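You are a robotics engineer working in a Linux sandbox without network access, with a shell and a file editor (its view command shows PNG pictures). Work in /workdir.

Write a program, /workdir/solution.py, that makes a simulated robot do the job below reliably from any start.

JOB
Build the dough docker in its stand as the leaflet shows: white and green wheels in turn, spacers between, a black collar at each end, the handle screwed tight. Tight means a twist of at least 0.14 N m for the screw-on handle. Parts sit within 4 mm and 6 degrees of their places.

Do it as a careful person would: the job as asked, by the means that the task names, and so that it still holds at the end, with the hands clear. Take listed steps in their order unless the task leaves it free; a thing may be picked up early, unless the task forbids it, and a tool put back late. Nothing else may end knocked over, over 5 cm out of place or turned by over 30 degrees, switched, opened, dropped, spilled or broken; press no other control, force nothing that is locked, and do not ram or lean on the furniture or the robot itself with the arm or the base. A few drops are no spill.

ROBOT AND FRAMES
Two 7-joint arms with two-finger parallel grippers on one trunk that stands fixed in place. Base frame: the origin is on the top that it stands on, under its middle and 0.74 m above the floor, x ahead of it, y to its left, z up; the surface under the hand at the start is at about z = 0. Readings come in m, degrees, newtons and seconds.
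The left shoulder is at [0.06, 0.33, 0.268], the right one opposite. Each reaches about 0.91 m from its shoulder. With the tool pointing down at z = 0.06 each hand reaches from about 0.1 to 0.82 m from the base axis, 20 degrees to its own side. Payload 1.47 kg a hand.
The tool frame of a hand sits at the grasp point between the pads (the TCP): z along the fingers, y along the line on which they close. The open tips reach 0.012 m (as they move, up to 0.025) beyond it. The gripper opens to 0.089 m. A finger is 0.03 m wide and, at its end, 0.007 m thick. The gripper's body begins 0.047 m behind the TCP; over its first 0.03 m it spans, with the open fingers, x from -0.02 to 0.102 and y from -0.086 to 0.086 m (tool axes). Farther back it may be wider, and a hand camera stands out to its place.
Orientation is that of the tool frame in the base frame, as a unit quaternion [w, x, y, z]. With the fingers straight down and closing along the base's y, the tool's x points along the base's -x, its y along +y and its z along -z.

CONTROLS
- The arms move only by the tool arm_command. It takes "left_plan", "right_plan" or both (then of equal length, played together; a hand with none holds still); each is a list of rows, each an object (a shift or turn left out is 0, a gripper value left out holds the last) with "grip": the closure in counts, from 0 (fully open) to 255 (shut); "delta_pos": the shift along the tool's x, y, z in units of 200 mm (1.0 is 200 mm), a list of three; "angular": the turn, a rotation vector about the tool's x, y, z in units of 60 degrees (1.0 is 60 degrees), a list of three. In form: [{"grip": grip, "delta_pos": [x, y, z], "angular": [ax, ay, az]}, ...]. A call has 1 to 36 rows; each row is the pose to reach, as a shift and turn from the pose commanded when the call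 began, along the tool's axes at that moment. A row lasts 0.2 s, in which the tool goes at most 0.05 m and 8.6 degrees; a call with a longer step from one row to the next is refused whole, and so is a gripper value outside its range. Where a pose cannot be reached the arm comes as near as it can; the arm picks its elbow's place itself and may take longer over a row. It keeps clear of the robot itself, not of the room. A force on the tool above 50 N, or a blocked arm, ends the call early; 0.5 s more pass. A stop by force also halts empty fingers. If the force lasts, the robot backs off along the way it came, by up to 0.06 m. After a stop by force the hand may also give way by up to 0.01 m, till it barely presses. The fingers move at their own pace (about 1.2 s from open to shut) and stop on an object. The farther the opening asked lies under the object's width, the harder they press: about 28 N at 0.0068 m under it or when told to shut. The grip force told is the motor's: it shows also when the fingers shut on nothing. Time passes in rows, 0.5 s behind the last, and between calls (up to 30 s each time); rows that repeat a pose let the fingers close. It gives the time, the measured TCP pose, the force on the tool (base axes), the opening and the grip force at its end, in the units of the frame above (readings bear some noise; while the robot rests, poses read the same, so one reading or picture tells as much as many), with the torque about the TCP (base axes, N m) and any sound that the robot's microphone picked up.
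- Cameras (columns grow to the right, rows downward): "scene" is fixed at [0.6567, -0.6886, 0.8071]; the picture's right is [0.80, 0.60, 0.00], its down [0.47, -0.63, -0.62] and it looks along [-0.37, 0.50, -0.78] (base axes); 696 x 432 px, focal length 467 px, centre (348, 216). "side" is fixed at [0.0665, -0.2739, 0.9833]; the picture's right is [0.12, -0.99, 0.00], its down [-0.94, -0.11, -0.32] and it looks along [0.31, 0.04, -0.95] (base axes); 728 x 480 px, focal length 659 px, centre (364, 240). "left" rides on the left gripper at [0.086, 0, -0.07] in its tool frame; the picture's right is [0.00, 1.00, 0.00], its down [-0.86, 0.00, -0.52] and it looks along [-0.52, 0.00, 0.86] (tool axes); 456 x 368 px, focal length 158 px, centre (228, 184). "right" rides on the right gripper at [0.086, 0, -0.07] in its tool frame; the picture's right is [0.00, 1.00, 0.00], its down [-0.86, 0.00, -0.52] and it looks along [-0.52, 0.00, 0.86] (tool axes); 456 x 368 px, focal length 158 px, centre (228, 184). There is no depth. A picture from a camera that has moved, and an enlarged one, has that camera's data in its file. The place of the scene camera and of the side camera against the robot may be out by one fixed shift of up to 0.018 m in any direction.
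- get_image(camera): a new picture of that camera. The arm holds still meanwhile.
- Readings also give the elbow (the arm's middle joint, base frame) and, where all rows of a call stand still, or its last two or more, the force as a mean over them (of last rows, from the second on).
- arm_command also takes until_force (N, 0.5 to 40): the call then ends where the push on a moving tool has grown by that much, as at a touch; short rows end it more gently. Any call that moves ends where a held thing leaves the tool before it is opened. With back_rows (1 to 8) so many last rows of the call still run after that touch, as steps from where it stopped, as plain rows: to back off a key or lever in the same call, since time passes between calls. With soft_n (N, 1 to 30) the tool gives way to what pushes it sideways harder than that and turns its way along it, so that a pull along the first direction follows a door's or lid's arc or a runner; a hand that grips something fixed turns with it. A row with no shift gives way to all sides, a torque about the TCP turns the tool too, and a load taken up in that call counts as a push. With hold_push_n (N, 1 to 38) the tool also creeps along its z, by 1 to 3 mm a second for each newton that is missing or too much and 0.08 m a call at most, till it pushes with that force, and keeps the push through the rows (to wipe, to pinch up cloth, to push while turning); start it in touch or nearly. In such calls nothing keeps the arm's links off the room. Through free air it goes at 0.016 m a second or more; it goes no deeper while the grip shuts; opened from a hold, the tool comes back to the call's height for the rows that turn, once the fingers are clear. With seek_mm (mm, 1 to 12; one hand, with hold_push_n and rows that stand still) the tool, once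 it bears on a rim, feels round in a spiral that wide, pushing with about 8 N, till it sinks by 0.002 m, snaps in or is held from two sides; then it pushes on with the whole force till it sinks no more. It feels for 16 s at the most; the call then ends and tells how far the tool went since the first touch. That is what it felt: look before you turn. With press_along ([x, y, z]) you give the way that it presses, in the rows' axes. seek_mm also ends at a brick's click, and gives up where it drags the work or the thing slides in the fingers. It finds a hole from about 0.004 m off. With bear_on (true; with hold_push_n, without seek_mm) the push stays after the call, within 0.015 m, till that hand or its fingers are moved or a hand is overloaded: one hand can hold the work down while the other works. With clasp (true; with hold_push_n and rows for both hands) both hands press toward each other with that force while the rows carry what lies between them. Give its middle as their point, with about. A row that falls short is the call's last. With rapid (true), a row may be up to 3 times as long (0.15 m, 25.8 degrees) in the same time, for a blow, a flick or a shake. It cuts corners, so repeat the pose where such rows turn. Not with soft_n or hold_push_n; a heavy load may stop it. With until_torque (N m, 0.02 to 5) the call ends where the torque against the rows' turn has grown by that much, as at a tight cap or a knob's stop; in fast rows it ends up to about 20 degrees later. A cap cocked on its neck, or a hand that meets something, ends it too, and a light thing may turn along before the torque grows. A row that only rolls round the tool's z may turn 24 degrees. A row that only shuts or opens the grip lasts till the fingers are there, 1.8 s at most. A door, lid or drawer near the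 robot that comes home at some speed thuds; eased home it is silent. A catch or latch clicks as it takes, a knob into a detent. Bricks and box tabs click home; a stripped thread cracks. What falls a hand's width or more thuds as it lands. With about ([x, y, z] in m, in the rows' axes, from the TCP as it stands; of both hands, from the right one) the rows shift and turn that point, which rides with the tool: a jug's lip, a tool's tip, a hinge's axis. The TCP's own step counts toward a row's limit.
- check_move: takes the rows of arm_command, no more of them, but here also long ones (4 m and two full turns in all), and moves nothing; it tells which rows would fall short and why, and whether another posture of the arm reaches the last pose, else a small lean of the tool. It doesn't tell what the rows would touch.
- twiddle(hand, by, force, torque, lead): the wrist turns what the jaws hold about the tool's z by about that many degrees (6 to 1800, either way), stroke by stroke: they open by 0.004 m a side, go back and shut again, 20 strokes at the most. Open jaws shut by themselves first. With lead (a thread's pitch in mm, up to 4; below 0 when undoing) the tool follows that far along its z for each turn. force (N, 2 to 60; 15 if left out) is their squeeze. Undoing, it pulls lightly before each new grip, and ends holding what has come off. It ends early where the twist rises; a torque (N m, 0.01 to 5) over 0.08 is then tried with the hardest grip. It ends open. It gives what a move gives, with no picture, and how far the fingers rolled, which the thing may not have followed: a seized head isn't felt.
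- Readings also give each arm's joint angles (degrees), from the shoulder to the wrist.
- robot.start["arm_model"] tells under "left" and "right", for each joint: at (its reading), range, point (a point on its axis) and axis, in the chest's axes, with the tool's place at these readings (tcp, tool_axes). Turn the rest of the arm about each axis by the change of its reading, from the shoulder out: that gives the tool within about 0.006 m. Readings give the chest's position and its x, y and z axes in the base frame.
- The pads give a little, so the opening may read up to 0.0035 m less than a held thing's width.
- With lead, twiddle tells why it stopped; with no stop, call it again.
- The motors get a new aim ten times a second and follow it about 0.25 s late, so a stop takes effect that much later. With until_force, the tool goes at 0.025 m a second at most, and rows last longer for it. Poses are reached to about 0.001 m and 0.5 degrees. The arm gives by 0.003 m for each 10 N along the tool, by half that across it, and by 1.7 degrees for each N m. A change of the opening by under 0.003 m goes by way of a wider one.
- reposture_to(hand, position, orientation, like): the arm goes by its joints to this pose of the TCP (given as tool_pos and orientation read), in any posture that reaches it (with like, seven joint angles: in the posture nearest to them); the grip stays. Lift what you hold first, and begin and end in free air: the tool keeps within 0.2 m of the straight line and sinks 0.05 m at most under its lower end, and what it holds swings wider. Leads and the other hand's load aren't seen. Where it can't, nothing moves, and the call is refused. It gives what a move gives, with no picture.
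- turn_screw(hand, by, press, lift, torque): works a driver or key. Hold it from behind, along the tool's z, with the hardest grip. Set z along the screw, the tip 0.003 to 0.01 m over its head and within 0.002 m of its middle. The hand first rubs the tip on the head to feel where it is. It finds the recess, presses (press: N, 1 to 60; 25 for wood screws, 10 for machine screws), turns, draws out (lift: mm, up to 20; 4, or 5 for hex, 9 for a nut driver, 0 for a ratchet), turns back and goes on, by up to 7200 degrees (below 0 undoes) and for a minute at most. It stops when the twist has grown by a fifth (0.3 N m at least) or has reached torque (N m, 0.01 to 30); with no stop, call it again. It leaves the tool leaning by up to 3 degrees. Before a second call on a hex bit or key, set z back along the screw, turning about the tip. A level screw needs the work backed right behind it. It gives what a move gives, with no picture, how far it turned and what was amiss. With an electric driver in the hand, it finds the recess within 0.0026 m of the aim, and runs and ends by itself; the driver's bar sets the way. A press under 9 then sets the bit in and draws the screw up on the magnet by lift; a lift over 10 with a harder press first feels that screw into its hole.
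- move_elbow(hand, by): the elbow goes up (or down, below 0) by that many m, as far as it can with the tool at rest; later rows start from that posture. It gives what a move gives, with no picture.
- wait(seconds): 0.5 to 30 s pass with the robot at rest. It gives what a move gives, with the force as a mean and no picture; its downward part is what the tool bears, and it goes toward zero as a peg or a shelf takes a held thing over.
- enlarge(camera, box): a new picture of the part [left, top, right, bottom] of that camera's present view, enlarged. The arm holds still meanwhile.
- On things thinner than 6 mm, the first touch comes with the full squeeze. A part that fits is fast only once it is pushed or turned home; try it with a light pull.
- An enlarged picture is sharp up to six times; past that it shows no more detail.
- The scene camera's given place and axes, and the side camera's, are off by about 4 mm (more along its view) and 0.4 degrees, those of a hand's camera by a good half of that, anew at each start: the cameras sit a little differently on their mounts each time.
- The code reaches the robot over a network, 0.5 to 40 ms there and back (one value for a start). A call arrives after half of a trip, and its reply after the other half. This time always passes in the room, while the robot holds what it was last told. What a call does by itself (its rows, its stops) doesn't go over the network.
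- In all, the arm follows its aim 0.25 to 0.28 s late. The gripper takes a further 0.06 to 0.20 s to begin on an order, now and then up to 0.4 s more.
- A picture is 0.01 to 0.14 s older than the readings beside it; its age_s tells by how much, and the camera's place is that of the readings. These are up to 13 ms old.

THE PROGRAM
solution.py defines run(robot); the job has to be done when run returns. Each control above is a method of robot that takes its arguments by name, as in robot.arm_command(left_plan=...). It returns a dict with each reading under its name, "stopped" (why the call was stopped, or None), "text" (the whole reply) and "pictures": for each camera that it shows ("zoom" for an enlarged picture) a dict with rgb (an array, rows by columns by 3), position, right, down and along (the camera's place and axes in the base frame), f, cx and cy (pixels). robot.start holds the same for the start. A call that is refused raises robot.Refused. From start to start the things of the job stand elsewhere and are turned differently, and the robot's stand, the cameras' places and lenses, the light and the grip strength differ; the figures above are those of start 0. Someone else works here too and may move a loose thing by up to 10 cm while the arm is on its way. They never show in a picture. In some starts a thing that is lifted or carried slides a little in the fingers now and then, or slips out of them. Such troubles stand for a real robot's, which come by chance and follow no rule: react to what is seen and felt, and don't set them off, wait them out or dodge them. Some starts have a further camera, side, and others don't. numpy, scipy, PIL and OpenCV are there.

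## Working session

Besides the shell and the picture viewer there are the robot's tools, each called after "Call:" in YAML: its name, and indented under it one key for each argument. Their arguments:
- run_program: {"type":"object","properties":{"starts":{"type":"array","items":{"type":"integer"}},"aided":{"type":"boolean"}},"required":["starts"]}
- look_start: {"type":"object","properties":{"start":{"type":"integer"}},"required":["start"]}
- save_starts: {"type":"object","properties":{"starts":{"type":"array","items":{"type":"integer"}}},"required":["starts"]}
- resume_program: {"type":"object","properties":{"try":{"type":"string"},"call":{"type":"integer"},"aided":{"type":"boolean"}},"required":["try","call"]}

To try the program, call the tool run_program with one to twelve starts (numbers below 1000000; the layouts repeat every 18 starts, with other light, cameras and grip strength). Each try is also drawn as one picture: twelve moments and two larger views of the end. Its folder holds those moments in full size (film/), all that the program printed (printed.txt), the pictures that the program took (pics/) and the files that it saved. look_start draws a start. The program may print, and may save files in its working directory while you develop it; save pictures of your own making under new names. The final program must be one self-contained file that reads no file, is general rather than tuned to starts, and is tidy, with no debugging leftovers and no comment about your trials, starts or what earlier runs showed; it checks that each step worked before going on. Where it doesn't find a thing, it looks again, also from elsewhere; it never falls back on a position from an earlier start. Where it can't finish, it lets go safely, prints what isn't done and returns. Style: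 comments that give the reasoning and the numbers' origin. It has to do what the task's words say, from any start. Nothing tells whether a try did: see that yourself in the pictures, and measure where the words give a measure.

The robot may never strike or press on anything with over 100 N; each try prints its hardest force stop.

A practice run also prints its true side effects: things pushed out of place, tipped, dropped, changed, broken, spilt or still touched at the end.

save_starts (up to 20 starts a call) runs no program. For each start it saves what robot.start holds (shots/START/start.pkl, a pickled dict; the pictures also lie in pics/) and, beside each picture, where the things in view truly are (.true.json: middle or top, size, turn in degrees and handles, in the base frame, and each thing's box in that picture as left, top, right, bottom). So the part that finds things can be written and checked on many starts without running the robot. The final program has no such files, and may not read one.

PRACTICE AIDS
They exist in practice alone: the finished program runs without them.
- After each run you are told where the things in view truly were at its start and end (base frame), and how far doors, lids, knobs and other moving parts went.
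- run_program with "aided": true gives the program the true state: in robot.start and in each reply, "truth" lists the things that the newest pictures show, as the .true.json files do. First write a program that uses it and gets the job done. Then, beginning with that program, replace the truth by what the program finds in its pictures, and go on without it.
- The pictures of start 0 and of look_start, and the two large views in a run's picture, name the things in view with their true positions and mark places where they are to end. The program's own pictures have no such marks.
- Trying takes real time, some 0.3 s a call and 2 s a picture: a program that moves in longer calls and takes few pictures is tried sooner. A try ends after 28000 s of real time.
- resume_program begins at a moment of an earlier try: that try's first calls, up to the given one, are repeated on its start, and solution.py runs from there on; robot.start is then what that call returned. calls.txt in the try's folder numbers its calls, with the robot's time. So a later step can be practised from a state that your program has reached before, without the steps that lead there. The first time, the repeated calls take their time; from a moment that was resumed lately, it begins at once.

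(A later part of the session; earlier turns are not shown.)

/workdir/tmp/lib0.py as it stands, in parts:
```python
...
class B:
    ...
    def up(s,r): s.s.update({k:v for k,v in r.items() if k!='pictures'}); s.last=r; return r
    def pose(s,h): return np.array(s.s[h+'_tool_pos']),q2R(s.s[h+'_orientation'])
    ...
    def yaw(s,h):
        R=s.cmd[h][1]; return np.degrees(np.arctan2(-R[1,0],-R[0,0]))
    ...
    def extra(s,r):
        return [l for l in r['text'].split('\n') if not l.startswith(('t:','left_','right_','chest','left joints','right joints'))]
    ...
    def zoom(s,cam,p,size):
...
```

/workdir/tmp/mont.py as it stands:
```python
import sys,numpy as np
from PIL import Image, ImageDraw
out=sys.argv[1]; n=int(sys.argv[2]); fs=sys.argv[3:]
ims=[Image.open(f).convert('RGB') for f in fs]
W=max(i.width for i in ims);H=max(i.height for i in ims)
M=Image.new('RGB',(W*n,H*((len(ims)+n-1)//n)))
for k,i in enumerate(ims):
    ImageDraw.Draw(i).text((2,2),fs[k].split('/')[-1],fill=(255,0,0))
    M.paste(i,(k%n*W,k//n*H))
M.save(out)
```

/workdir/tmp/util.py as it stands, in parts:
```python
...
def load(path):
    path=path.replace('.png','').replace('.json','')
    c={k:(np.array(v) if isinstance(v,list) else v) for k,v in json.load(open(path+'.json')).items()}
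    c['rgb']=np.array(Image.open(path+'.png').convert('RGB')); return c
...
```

View /workdir/runs/010_start0/film.png

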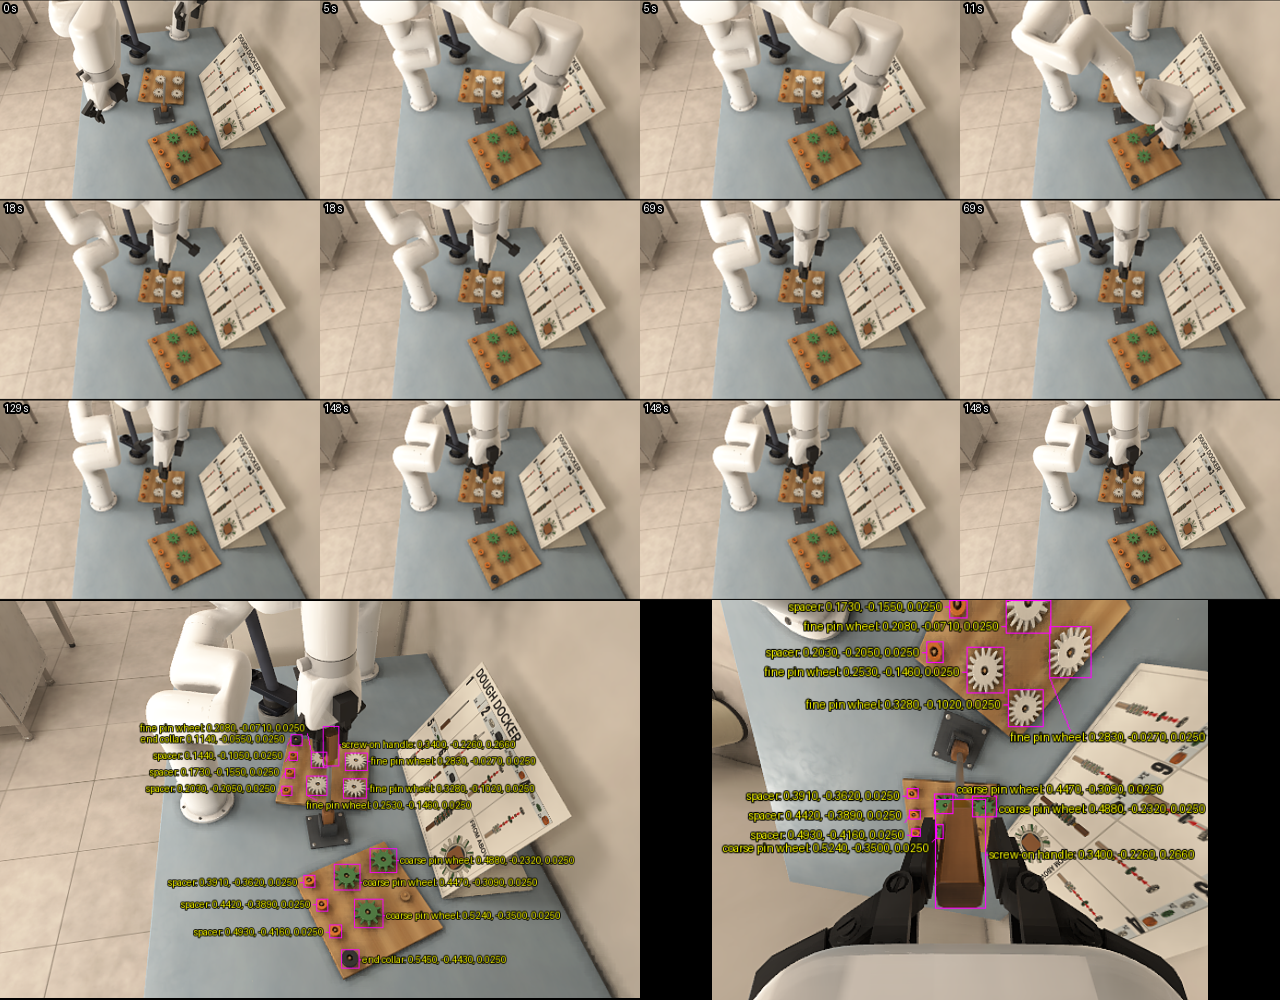

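```bash
cd /workdir && python3 -c "
import pickle,numpy as np
s=pickle.load(open('shots/0/start.pkl','rb'))
import pprint
pprint.pprint(s['arm_model'],width=200)
print([k for k in s])
"
```

```text
{'left': {'at': [55.16, -2.52, 1.02, 94.46, 0.04, 88.05, -123.79],
          'axis': [[0.0, 0.0, -1.0], [0.8208, 0.5713, 0.0], [0.0251, -0.0361, -0.999], [0.8308, 0.5565, 0.0008], [-0.5562, 0.8303, 0.0339], [0.8308, 0.5565, 0.0], [-0.0001, 0.0, 1.0]],
          'point': [[0.06, 0.33, 0.0], [0.06, 0.33, 0.0], [0.0526, 0.3406, 0.2928], [0.0818, 0.297, 0.2951], [0.2737, 0.0104, 0.3609], [0.2737, 0.0104, 0.3609], [0.316, -0.0528, 0.2639]],
          'range': [[-175.0, 175.0], [-116.0, 118.0], [-175.0, 175.0], [-3.0, 181.0], [-175.0, 175.0], [-95.0, 178.0], [-175.0, 175.0]],
          'slides': [False, False, False, False, False, False, False],
          'tcp': [0.3161, -0.0528, 0.1141],
          'tool_axes': [[-1.0, -0.0005, -0.0001], [-0.0005, 1.0, 0.0], [0.0001, 0.0, -1.0]]},
 'right': {'at': [-55.76, -41.06, 20.38, 137.71, 13.37, 81.76, 137.9],
           'axis': [[0.0, 0.0, 1.0], [0.8267, 0.5626, 0.0], [-0.3696, 0.543, 0.754], [0.6272, 0.7445, -0.2287], [0.7347, -0.6631, -0.1435], [0.67, 0.7423, 0.0002], [0.0, 0.0002, -1.0]],
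           'point': [[0.06, -0.33, 0.0], [0.06, -0.33, 0.0], [-0.0483, -0.1709, 0.221], [-0.0123, -0.1913, 0.2533], [0.2594, -0.4123, 0.2788], [0.2594, -0.4123, 0.2788], [0.3158, -0.4632, 0.1818]],
           'range': [[-175.0, 175.0], [-116.0, 118.0], [-175.0, 175.0], [-3.0, 181.0], [-175.0, 175.0], [-95.0, 178.0], [-175.0, 175.0]],
           'slides': [False, False, False, False, False, False, False],
           'tcp': [0.3158, -0.4632, 0.032],
           'tool_axes': [[-1.0, -0.0005, 0.0], [-0.0005, 1.0, 0.0002], [0.0, 0.0002, -1.0]]}}
['stopped', 'text', 't', 'left_tool_pos', 'left_orientation', 'left_contact_force', 'left_torque', 'left_opening', 'left_finger_force', 'left_joint angles', 'left_elbow', 'right_tool_pos', 'right_orientation', 'right_contact_force', 'right_torque', 'right_opening', 'right_finger_force', 'right_joint angles', 'right_elbow', 'chest position', 'chest axes', 'pictures', 'arm_model']
```

```bash
cd /workdir && cat tmp/lib0.py > solution.py && cat >> solution.py <<'EOF'
def run(robot):
    b=B(robot); A=np.array([0.3394,-0.2257,0.239]); h='right'
    def show(w,r): print(w,r['t'],r['right_tool_pos'],r['right_joint angles'],r['right_elbow'],r['right_torque'],r['right_contact_force'],r['right_opening'],b.extra(r))
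    show('0',robot.start)
    for k in range(9):
        r=b.up(robot.move_elbow(hand=h,by=0.2)); show('elbow',r)
        r=b.up(robot.twiddle(hand=h,by=360,force=15,torque=0.2,lead=1.25)); show('tw',r)
        if r['fingers rolled']<350: break
    b.zoom(h,A+[0,0,0.03],0.14)
EOF
```

```text
(no output)
```

Call:
resume_program:
  try: "009_start0"
  call: 19

```text
start 0: the program ran to its end; ended at 162 s after 7 calls; force stops 0; side effects: none; picture: runs/011_start0/film.png
truly, at the start (base frame, m): end collar middle [0.545, -0.443, 0.025], turned -28.0 degrees; fine pin wheel middle [0.283, -0.027, 0.025], turned -52.0 degrees; spacer middle [0.494, -0.416, 0.025], turned -14.0 degrees; coarse pin wheel middle [0.488, -0.232, 0.025], turned -7.0 degrees; spacer middle [0.442, -0.389, 0.025], turned 0.0 degrees; fine pin wheel middle [0.328, -0.102, 0.025], turned -24.0 degrees; spacer middle [0.391, -0.362, 0.025], turned 14.0 degrees; coarse pin wheel middle [0.524, -0.349, 0.025], turned 21.0 degrees; spacer middle [0.144, -0.105, 0.025], turned -3.0 degrees; fine pin wheel middle [0.208, -0.071, 0.025], turned 4.0 degrees; spacer middle [0.173, -0.155, 0.025], turned 11.0 degrees; coarse pin wheel middle [0.447, -0.309, 0.025], turned 49.0 degrees; spacer middle [0.203, -0.205, 0.025], turned 25.0 degrees; fine pin wheel middle [0.253, -0.146, 0.025], turned 32.0 degrees; end collar middle [0.114, -0.055, 0.025], turned 39.0 degrees; screw-on handle middle [0.565, -0.272, 0.058], turned -28.0 degrees
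truly, at the end (base frame, m): end collar middle [0.545, -0.443, 0.025], turned -28.0 degrees; fine pin wheel middle [0.283, -0.027, 0.025], turned -52.0 degrees; spacer middle [0.493, -0.416, 0.025], turned -14.0 degrees; coarse pin wheel middle [0.488, -0.232, 0.025], turned -7.0 degrees; spacer middle [0.442, -0.389, 0.025], turned 0.0 degrees; fine pin wheel middle [0.328, -0.102, 0.025], turned -24.0 degrees; spacer middle [0.391, -0.362, 0.025], turned 14.0 degrees; coarse pin wheel middle [0.524, -0.35, 0.025], turned 21.0 degrees; spacer middle [0.144, -0.105, 0.025], turned -3.0 degrees; fine pin wheel middle [0.208, -0.071, 0.025], turned 4.0 degrees; spacer middle [0.173, -0.155, 0.025], turned 11.0 degrees; coarse pin wheel middle [0.447, -0.309, 0.025], turned 49.0 degrees; spacer middle [0.203, -0.205, 0.025], turned 25.0 degrees; fine pin wheel middle [0.253, -0.146, 0.025], turned 32.0 degrees; end collar middle [0.114, -0.055, 0.025], turned 39.0 degrees; screw-on handle middle [0.34, -0.226, 0.266], turned -114.0 degrees
0 69.4 [0.3401, -0.2245, 0.288] [-32.5, -48.4, 37.4, 137.0, 26.9, 85.1, 152.0] [-0.0849, -0.201, 0.4913] [0.01, -0.01, 0.02] [-0.5, -0.9, -0.1] 0.0368 ['fingers rolled: 720.0', 'strokes: 5']
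elbow 70.7 [0.3401, -0.2245, 0.2877] [-2.0, -37.7, 17.3, 138.5, 10.5, 78.0, 169.7] [-0.0778, -0.3115, 0.53] [0.02, 0.03, 0.02] [0.1, 0.3, 0.3] 0.0368 ['right hand out of reach, approached as far as the arm can: row 1']
tw 111.0 [0.3405, -0.2231, 0.286] [-39.3, -52.9, 41.2, 136.8, 31.4, 87.8, 147.8] [-0.082, -0.1701, 0.4775] [-0.01, -0.01, 0.01] [-0.5, 0.0, 0.8] 0.0368 ['fingers rolled: 360.0', 'strokes: 3']
elbow 112.4 [0.3406, -0.2233, 0.2858] [1.1, -37.2, 15.5, 138.9, 9.0, 77.1, 171.8] [-0.0757, -0.3206, 0.5315] [0.01, -0.02, -0.01] [0.1, 0.6, -0.3] 0.0368 ['right hand out of reach, approached as far as the arm can: row 1']
tw 141.2 [0.3396, -0.2217, 0.2848] [-40.8, -54.5, 41.8, 137.1, 33.1, 88.6, 146.8] [-0.081, -0.1633, 0.4703] [-0.02, 0.02, 0.03] [0.3, 0.0, 0.4] 0.0359 ['fingers rolled: 360.0', 'strokes: 3']
elbow 142.5 [0.3391, -0.2221, 0.2848] [-4.7, -39.0, 19.8, 139.4, 12.4, 77.4, 168.9] [-0.0822, -0.302, 0.5264] [-0.02, 0.01, 0.0] [-1.0, -0.4, -0.1] 0.0359 ['right hand out of reach, approached as far as the arm can: row 1']
tw 161.7 [0.3381, -0.222, 0.285] [-61.7, -73.1, 46.1, 135.1, 46.0, 104.1, 174.6] [-0.036, -0.0754, 0.3893] [0.0, -0.01, -0.02] [-0.7, -0.6, 0.6] 0.0359 ['the right upper arm leant on something, up to 66 N', 'hardest press of base, trunk or arm so far: 39 N', 'stops so far: 1', 'stopped: the arm was blocked; the commanded pose is now the measured one', 'fingers rolled: 225.0', 'strokes: 2']
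```

```bash
cd /workdir && cat tmp/lib0.py > solution.py && cat >> solution.py <<'EOF'
def run(robot):
    b=B(robot); A=np.array([0.3394,-0.2257,0.239]); h='right'
    def show(w,r): print(w,r['t'],r['right_tool_pos'],round(b.yaw(h),1),r['right_joint angles'],r['right_torque'],r['right_contact_force'],r['right_opening'],b.extra(r))
    def roll(deg,dz=0,step=24,hold=0,**kw):
        n=int(np.ceil(abs(deg)/step))
        rows=[dict(angular=[0,0,deg*k/n/60],delta_pos=[0,0,dz*k/n/0.2]) for k in range(1,n+1)]
        rows+=[rows[-1]]*hold
        r=b.up(robot.arm_command(right_plan=rows,**kw)); b.cmd[h]=b.pose(h); return r
    def grip(g): return b.up(robot.arm_command(right_plan=[dict(grip=g)]))
    show('0',robot.start)
    show('el',b.up(robot.move_elbow(hand=h,by=0.2)))
    tot=0
    r=roll(90,0.0003,until_torque=0.08); show('first',r); tot+=90
    for k in range(8):
        grip(140); show('back',roll(-180)); show('grip',grip(255))
        r=roll(180,0.000625,until_torque=0.08); tot+=180; show('stroke %d'%tot,r)
        if r['stopped']: break
    grip(140); show('back',roll(-180)); show('grip',grip(255))
    for k in range(60):
        r=roll(4,0,hold=3); tot+=4; show('step %d'%tot,r)
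        if abs(r['right_torque'][2])>0.3: break
    b.zoom(h,A+[0,0,0.03],0.14)
EOF
```

```text
(no output)
```

Call:
resume_program:
  try: "009_start0"
  call: 18

```text
start 0: the program ran to its end; ended at 165 s after 98 calls; force stops 0; side effects: docker handle is still touched; picture: runs/012_start0/film.png
truly, at the start (base frame, m): end collar middle [0.545, -0.443, 0.025], turned -28.0 degrees; fine pin wheel middle [0.283, -0.027, 0.025], turned -52.0 degrees; spacer middle [0.494, -0.416, 0.025], turned -14.0 degrees; coarse pin wheel middle [0.488, -0.232, 0.025], turned -7.0 degrees; spacer middle [0.442, -0.389, 0.025], turned 0.0 degrees; fine pin wheel middle [0.328, -0.102, 0.025], turned -24.0 degrees; spacer middle [0.391, -0.362, 0.025], turned 14.0 degrees; coarse pin wheel middle [0.524, -0.349, 0.025], turned 21.0 degrees; spacer middle [0.144, -0.105, 0.025], turned -3.0 degrees; fine pin wheel middle [0.208, -0.071, 0.025], turned 4.0 degrees; spacer middle [0.173, -0.155, 0.025], turned 11.0 degrees; coarse pin wheel middle [0.447, -0.309, 0.025], turned 49.0 degrees; spacer middle [0.203, -0.205, 0.025], turned 25.0 degrees; fine pin wheel middle [0.253, -0.146, 0.025], turned 32.0 degrees; end collar middle [0.114, -0.055, 0.025], turned 39.0 degrees; screw-on handle middle [0.565, -0.272, 0.058], turned -28.0 degrees
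truly, at the end (base frame, m): end collar middle [0.545, -0.443, 0.025], turned -28.0 degrees; fine pin wheel middle [0.283, -0.027, 0.025], turned -52.0 degrees; spacer middle [0.493, -0.416, 0.025], turned -14.0 degrees; coarse pin wheel middle [0.488, -0.232, 0.025], turned -7.0 degrees; spacer middle [0.442, -0.389, 0.025], turned 0.0 degrees; fine pin wheel middle [0.328, -0.102, 0.025], turned -24.0 degrees; spacer middle [0.391, -0.362, 0.025], turned 14.0 degrees; coarse pin wheel middle [0.524, -0.35, 0.025], turned 21.0 degrees; spacer middle [0.144, -0.105, 0.025], turned -3.0 degrees; fine pin wheel middle [0.208, -0.071, 0.025], turned 4.0 degrees; spacer middle [0.173, -0.155, 0.025], turned 11.0 degrees; coarse pin wheel middle [0.447, -0.309, 0.025], turned 49.0 degrees; spacer middle [0.203, -0.205, 0.025], turned 25.0 degrees; fine pin wheel middle [0.253, -0.146, 0.025], turned 32.0 degrees; end collar middle [0.114, -0.055, 0.025], turned 39.0 degrees; screw-on handle middle [0.339, -0.226, 0.267], turned 141.0 degrees
.2256, 0.2841] 118.5 [-22.5, -43.4, 31.6, 138.1, 21.2, 81.5, 59.7] [0.0, 0.0, 0.02] [-0.5, -0.7, 0.0] 0.0242 []
step 1706 143.0 [0.3399, -0.2257, 0.2842] 114.5 [-23.5, -43.9, 32.2, 138.1, 21.8, 81.8, 63.1] [0.03, 0.0, -0.01] [0.0, 0.6, -3.1] 0.0242 []
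step 1710 144.3 [0.3399, -0.2258, 0.2845] 110.4 [-24.5, -44.3, 32.8, 138.0, 22.3, 82.1, 66.6] [-0.02, 0.01, 0.0] [-0.2, 0.1, -2.7] 0.0242 []
step 1714 145.7 [0.3399, -0.2259, 0.2846] 106.4 [-25.5, -44.7, 33.4, 138.0, 22.9, 82.4, 70.0] [0.01, -0.01, 0.02] [-1.0, 0.0, -3.3] 0.0242 []
step 1718 147.0 [0.3398, -0.226, 0.2848] 102.5 [-26.4, -45.2, 33.9, 137.9, 23.4, 82.7, 73.2] [-0.02, -0.05, 0.01] [-0.7, 0.0, -2.8] 0.0242 []
step 1722 148.4 [0.3398, -0.2261, 0.2851] 98.6 [-27.3, -45.7, 34.4, 137.9, 24.0, 83.0, 76.6] [-0.03, -0.04, 0.02] [-0.3, 0.4, -3.3] 0.0242 []
step 1726 149.7 [0.3398, -0.2262, 0.2851] 94.5 [-29.2, -46.6, 35.5, 137.7, 25.1, 83.7, 79.5] [0.03, 0.01, 0.02] [-0.2, 0.3, -3.5] 0.0242 []
step 1730 151.1 [0.3398, -0.2262, 0.2852] 90.6 [-30.2, -47.0, 36.0, 137.7, 25.6, 84.0, 82.6] [-0.01, -0.01, 0.0] [-0.7, -0.2, -2.9] 0.0242 []
step 1734 152.4 [0.3399, -0.2262, 0.2855] 86.4 [-31.2, -47.6, 36.6, 137.6, 26.2, 84.5, 86.3] [0.0, -0.02, 0.03] [-0.4, 0.3, -3.3] 0.0242 []
step 1738 153.9 [0.3398, -0.2262, 0.2853] 82.6 [-32.1, -48.1, 37.1, 137.5, 26.8, 84.8, 89.4] [-0.02, 0.01, 0.01] [1.0, -0.2, 0.2] 0.0242 []
step 1742 155.3 [0.3397, -0.2263, 0.285] 78.3 [-33.1, -48.7, 37.6, 137.6, 27.4, 85.2, 93.0] [-0.02, 0.02, 0.02] [-0.2, 0.8, -0.9] 0.0242 []
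step 1746 156.6 [0.3395, -0.2263, 0.2851] 74.5 [-34.0, -49.3, 38.1, 137.5, 28.0, 85.5, 96.3] [0.02, 0.0, 0.04] [0.5, 1.2, -2.8] 0.0242 []
step 1750 157.9 [0.3396, -0.2265, 0.2851] 70.5 [-35.0, -49.8, 38.5, 137.4, 28.6, 85.9, 99.5] [0.01, 0.03, 0.01] [0.4, 0.3, -3.8] 0.0242 []
step 1754 159.3 [0.3396, -0.2259, 0.2857] 66.5 [-35.9, -50.4, 39.1, 137.2, 29.1, 86.5, 103.0] [-0.05, 0.0, 0.02] [-0.4, -1.4, -1.2] 0.0242 []
step 1758 160.6 [0.3396, -0.226, 0.285] 62.7 [-36.9, -51.0, 39.6, 137.2, 29.7, 86.8, 106.3] [-0.01, -0.03, 0.04] [0.3, 0.6, -1.0] 0.0242 []
step 1762 162.0 [0.3395, -0.2261, 0.285] 58.6 [-37.8, -51.6, 40.0, 137.2, 30.3, 87.2, 109.5] [-0.04, 0.0, 0.03] [-1.1, 0.7, -2.4] 0.0242 []
step 1766 163.3 [0.3396, -0.2262, 0.2853] 54.5 [-38.8, -52.2, 40.5, 137.1, 30.9, 87.8, 113.0] [0.01, 0.02, 0.0] [1.1, -0.1, -1.6] 0.0242 []
step 1770 164.7 [0.3396, -0.2262, 0.2851] 50.6 [-39.7, -52.8, 40.9, 137.0, 31.5, 88.2, 116.2] [0.0, -0.01, 0.0] [0.4, -0.5, -1.5] 0.0242 []
```

```bash
cd /workdir && head -42 runs/012_start0/printed.txt | cut -c1-330
```

```text
0 19.8 [0.3396, -0.2266, 0.2903] -159.9 [-11.0, -39.7, 23.2, 138.0, 15.1, 79.8, -15.7] [-0.02, -0.1, -0.01] [0.2, -0.4, 0.2] 0.0238 ['3.82 times; it has an f, cx and cy of its own']
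el 20.7 [0.3396, -0.2267, 0.2904] -159.9 [-5.0, -38.3, 18.9, 138.2, 12.1, 78.9, -12.5] [0.0, -0.04, 0.01] [-0.6, 0.2, 0.6] 0.0238 ['right hand out of reach, approached as far as the arm can: row 1']
first 22.1 [0.3393, -0.2263, 0.2901] 110.4 [-26.3, -45.3, 33.5, 137.3, 23.1, 83.3, 65.4] [-0.03, -0.02, 0.01] [-0.8, -0.7, -0.1] 0.0238 []
back 25.4 [0.3396, -0.2262, 0.2902] -69.5 [17.9, -35.8, 1.8, 138.5, 1.2, 77.3, -91.4] [0.0, -0.03, 0.01] [-0.4, -0.4, 0.2] 0.04 []
grip 26.7 [0.3398, -0.2262, 0.2898] -69.5 [17.8, -35.8, 1.8, 138.5, 1.3, 77.3, -91.3] [0.02, -0.03, 0.0] [-0.5, -0.1, -0.8] 0.0237 []
stroke 270 28.9 [0.3396, -0.2256, 0.2892] 110.4 [-26.0, -45.1, 33.6, 137.3, 22.9, 83.2, 65.9] [0.0, 0.0, 0.01] [-0.3, -0.9, 0.1] 0.0237 []
back 32.2 [0.3396, -0.2257, 0.2888] -69.2 [18.8, -35.9, 1.3, 138.8, 0.8, 77.0, -91.1] [0.0, -0.01, -0.01] [-1.1, -0.5, 0.7] 0.0402 []
grip 33.3 [0.3395, -0.2257, 0.2887] -69.2 [18.6, -35.9, 1.4, 138.8, 0.8, 77.0, -90.7] [0.03, 0.05, -0.01] [-0.2, 0.3, -0.8] 0.024 []
stroke 450 36.2 [0.3394, -0.2257, 0.2889] 110.5 [-26.5, -45.3, 33.7, 137.4, 23.3, 83.3, 65.3] [-0.02, -0.02, 0.02] [0.3, -0.1, 0.5] 0.024 []
back 40.3 [0.3394, -0.2252, 0.2883] -69.2 [18.4, -35.8, 1.5, 138.7, 1.1, 77.0, -91.2] [-0.01, -0.05, 0.0] [0.0, -0.2, -0.1] 0.0401 []
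grip 41.6 [0.3394, -0.2252, 0.2884] -69.2 [18.4, -35.8, 1.6, 138.7, 1.1, 77.0, -91.1] [-0.01, -0.01, 0.02] [0.1, 0.1, -0.2] 0.0239 []
stroke 630 43.9 [0.3395, -0.2261, 0.2877] 110.5 [-26.1, -45.2, 33.5, 137.6, 23.1, 83.0, 65.4] [0.01, -0.03, -0.01] [0.3, -0.1, 1.0] 0.0239 []
back 47.2 [0.3398, -0.2258, 0.288] -69.5 [18.7, -35.8, 1.2, 138.8, 1.0, 77.0, -91.1] [0.03, 0.03, -0.01] [0.3, -0.2, -0.7] 0.0399 []
grip 48.5 [0.3398, -0.2259, 0.288] -69.5 [18.6, -35.8, 1.2, 138.8, 1.0, 77.0, -91.1] [0.0, -0.02, -0.02] [0.4, 0.2, -0.5] 0.0241 []
stroke 810 50.6 [0.34, -0.2259, 0.2874] 110.2 [-26.0, -45.0, 33.6, 137.5, 23.0, 82.9, 65.9] [-0.04, 0.02, 0.02] [-0.2, -0.3, 3.8] 0.0241 []
back 54.0 [0.3396, -0.2258, 0.2869] -69.3 [18.6, -35.8, 1.3, 139.0, 1.0, 76.8, -91.3] [0.0, 0.03, 0.05] [0.1, -0.1, 0.0] 0.04 []
grip 55.3 [0.3396, -0.2259, 0.287] -69.3 [18.5, -35.9, 1.3, 139.0, 1.0, 76.8, -91.3] [0.01, -0.01, 0.04] [-0.1, -1.1, 1.2] 0.0238 []
stroke 990 57.4 [0.3395, -0.2258, 0.2865] 110.4 [-24.9, -44.7, 33.0, 137.9, 22.5, 82.4, 66.3] [-0.03, 0.02, 0.02] [0.3, 0.1, 0.1] 0.0238 []
back 60.7 [0.3395, -0.226, 0.2862] -69.5 [19.9, -35.9, 0.4, 139.2, 0.2, 76.6, -90.3] [0.0, -0.01, 0.01] [0.0, 0.2, 0.0] 0.04 []
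grip 62.1 [0.3395, -0.2261, 0.2862] -69.5 [19.8, -35.9, 0.5, 139.2, 0.2, 76.6, -90.4] [-0.01, 0.01, 0.02] [-1.2, 0.5, -0.6] 0.024 []
stroke 1170 64.2 [0.3398, -0.2261, 0.2856] 110.4 [-24.8, -44.5, 32.8, 138.0, 22.6, 82.3, 66.3] [0.0, 0.01, 0.02] [-0.2, 0.1, 0.0] 0.024 []
back 67.5 [0.3395, -0.2259, 0.2862] -69.5 [19.8, -35.9, 0.4, 139.2, 0.3, 76.6, -90.4] [-0.02, 0.01, 0.01] [-0.9, 0.3, -0.5] 0.04 []
grip 68.9 [0.3394, -0.226, 0.2862] -69.5 [19.8, -35.9, 0.4, 139.2, 0.3, 76.6, -90.5] [-0.03, 0.01, 0.06] [0.2, -0.7, 0.6] 0.0236 []
stroke 1350 71.0 [0.3394, -0.2261, 0.2856] 110.2 [-25.1, -44.7, 33.0, 138.0, 22.7, 82.4, 66.3] [-0.02, -0.02, 0.01] [0.4, 0.0, 0.8] 0.0236 []
back 74.4 [0.3395, -0.2265, 0.2852] -69.5 [19.1, -35.9, 0.8, 139.3, 0.6, 76.5, -90.8] [0.0, 0.04, -0.03] [0.8, -0.3, 0.2] 0.0402 []
grip 75.8 [0.3395, -0.2264, 0.2851] -69.5 [19.1, -35.9, 0.9, 139.3, 0.7, 76.5, -90.8] [0.02, -0.02, 0.0] [-0.5, -0.7, 0.9] 0.0238 []
stroke 1530 77.9 [0.34, -0.2253, 0.2844] 110.4 [-24.8, -44.5, 33.1, 138.0, 22.5, 82.1, 66.6] [-0.03, 0.04, 0.0] [-1.0, -0.9, -0.5] 0.0238 []
back 81.3 [0.3396, -0.2258, 0.2843] -69.5 [19.6, -35.9, 0.6, 139.5, 0.4, 76.3, -90.5] [0.0, 0.0, -0.03] [0.1, 0.1, 0.8] 0.04 []
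grip 82.7 [0.3396, -0.2262, 0.2841] -69.5 [19.6, -35.9, 0.6, 139.5, 0.4, 76.3, -90.6] [-0.01, 0.02, 0.03] [-0.5, 0.4, -0.2] 0.0242 []
step 1534 84.0 [0.3399, -0.226, 0.2841] -73.5 [18.7, -35.8, 1.3, 139.4, 0.9, 76.3, -86.9] [-0.01, 0.0, -0.01] [0.7, 0.7, 0.6] 0.0242 []
step 1538 85.3 [0.3398, -0.226, 0.2841] -77.3 [17.8, -35.8, 2.0, 139.4, 1.2, 76.3, -83.5] [0.0, -0.02, 0.0] [0.0, -0.1, 0.0] 0.0242 []
step 1542 86.7 [0.3398, -0.2261, 0.2841] -81.6 [16.9, -35.9, 2.7, 139.4, 1.7, 76.3, -79.8] [0.01, -0.01, -0.02] [0.4, -0.5, 0.0] 0.0242 []
step 1546 88.8 [0.3398, -0.2259, 0.2862] -85.5 [16.0, -35.9, 3.4, 139.1, 2.1, 76.7, -76.2] [-0.01, 0.0, 0.01] [0.5, 0.4, -0.1] 0.0242 []
step 1550 90.2 [0.34, -0.226, 0.2854] -89.4 [15.1, -35.9, 4.1, 139.2, 2.5, 76.6, -72.8] [-0.02, -0.04, 0.0] [0.4, 0.1, 0.1] 0.0242 []
step 1554 91.5 [0.3397, -0.226, 0.2853] -93.7 [14.1, -36.0, 4.8, 139.3, 2.9, 76.6, -69.0] [0.03, 0.0, 0.01] [-0.8, 0.1, 0.0] 0.0242 []
step 1558 92.8 [0.3397, -0.226, 0.2855] -97.4 [13.3, -36.1, 5.5, 139.2, 3.3, 76.7, -65.6] [0.0, 0.01, 0.03] [0.1, 0.4, -0.3] 0.0242 []
step 1562 94.2 [0.3396, -0.2262, 0.2847] -101.4 [12.4, -36.1, 6.2, 139.4, 3.8, 76.5, -62.1] [0.01, -0.02, -0.03] [-0.2, 0.3, 0.1] 0.0242 []
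step 1566 95.5 [0.3392, -0.2259, 0.2857] -105.5 [11.5, -36.2, 6.9, 139.2, 4.2, 76.7, -58.4] [-0.01, -0.02, 0.01] [-0.5, 0.5, -1.9] 0.0242 []
step 1570 96.9 [0.3392, -0.226, 0.2852] -109.4 [10.6, -36.3, 7.6, 139.3, 4.6, 76.7, -54.9] [0.02, 0.0, -0.02] [0.0, 0.9, 0.4] 0.0242 []
step 1574 98.2 [0.3391, -0.2261, 0.2852] -113.5 [9.6, -36.4, 8.3, 139.3, 5.0, 76.7, -51.3] [0.0, -0.02, -0.02] [1.3, 0.6, -3.0] 0.0242 []
step 1578 99.7 [0.3394, -0.226, 0.2852] -117.5 [8.7, -36.5, 9.0, 139.3, 5.5, 76.7, -47.7] [0.01, -0.04, 0.02] [0.2, -0.9, -1.2] 0.0242 []
step 1582 101.1 [0.3395, -0.2259, 0.2856] -121.4 [7.9, -36.5, 9.7, 139.2, 5.9, 76.9, -44.2] [-0.02, 0.01, 0.04] [-0.1, 0.0, -1.2] 0.0242 []
```

```bash
cd /workdir/runs/005_start0/pics && python3 /workdir/tmp/mont.py /workdir/tmp/a.png 5 $(ls *zoom.png); tail -25 ../solution.py; cat /workdir/tmp/geo.py /workdir/tmp/t1.py
```

```text
        w=size*c['f']/z/2; hh=w*H/W
        box=[int(u-w),int(v-hh),int(u+w),int(v+hh)]
        r=s.r.enlarge(camera=cam,box=box); return r['pictures']['zoom']
def run(robot):
    b=B(robot); A=np.array([0.342,-0.237,0.236]); h='right'
    b.go('left',[0.3,0.25,0.38],down(0))
    for yaw in (0,-45,-90,45):
        b.go(h,[0.342,-0.237,0.275],down(yaw))
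        b.zoom(h,A,0.05)
    b.go(h,[0.342,-0.237,0.275],down(0))
    for d in ([.0005,0,0],[.001,0,0],[.0015,0,0],[.001,0,0],[0,0,0],[0,.0005,0],[0,.001,0],[0,0,0],[0,0,-.005]):
        b.go(h,np.array([0.342,-0.237,0.275])+d)
        b.zoom(h,A,0.05)
    P=np.array([0.545,-0.443,0.025])
    b.go(h,[P[0],P[1],0.28],down(-28),grip=110)
    b.go(h,[P[0],P[1],0.10])
    b.zoom(h,P,0.1)
    b.go(h,[P[0],P[1],0.042],until_force=8)
    b.zoom(h,P,0.06)
    b.grip(h,255)
    b.zoom(h,P,0.06)
    b.zoom('scene',P,0.12)
    b.go(h,[P[0],P[1],0.29])
    b.go(h,[A[0],A[1],0.265],down(0))
    b.zoom(h,A+[0,0,0.008],0.06)
import json,numpy as np
def cam(p):
    c=json.load(open(p)); return {k:(np.array(v) if isinstance(v,list) else v) for k,v in c.items()}
def ray(c,u,v):
    d=c['along']+c['right']*(u-c['cx'])/c['f']+c['down']*(v-c['cy'])/c['f']; return c['position'],d/np.linalg.norm(d)
def tri(rs):
    A=sum(np.eye(3)-np.outer(d,d) for o,d in rs); b=sum((np.eye(3)-np.outer(d,d))@o for o,d in rs)
    p=np.linalg.solve(A,b); return p,[np.linalg.norm(np.cross(p-o,d)) for o,d in rs]
def onz(c,u,v,z):
    o,d=ray(c,u,v); return o+d*(z-o[2])/d[2]
def proj(c,p):
    q=np.asarray(p)-c['position']; z=q@c['along']; return np.stack([c['cx']+c['f']*(q@c['right'])/z,c['cy']+c['f']*(q@c['down'])/z],-1)
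from geo import *
from scipy.optimize import least_squares
from scipy.spatial.transform import Rotation as Rot
np.set_printoptions(precision=5,suppress=True)
obs={4:(358.5,178),6:(312,123),8:(279,111),11:(304,261.5),14:(355,213),31:(354,210)}
cs={k:cam(f'../runs/005_start0/pics/{k:03d}_zoom.json') for k in obs}
def res(x):
    r=[]
    for k,uv in obs.items():
        c=dict(cs[k]); M=np.array([c['right'],c['down'],c['along']]).T
        c['position']=c['position']+M@x[3:6]
        r+=list(proj(c,x[:3])-uv)
    return np.r_[r,x[3:6]/0.004]
s=least_squares(res,[.342,-.237,.236,0,0,0]); print(s.x,s.fun, cs[4]['f'])
print(tri([ray(cs[k],*obs[k]) for k in obs]))
```

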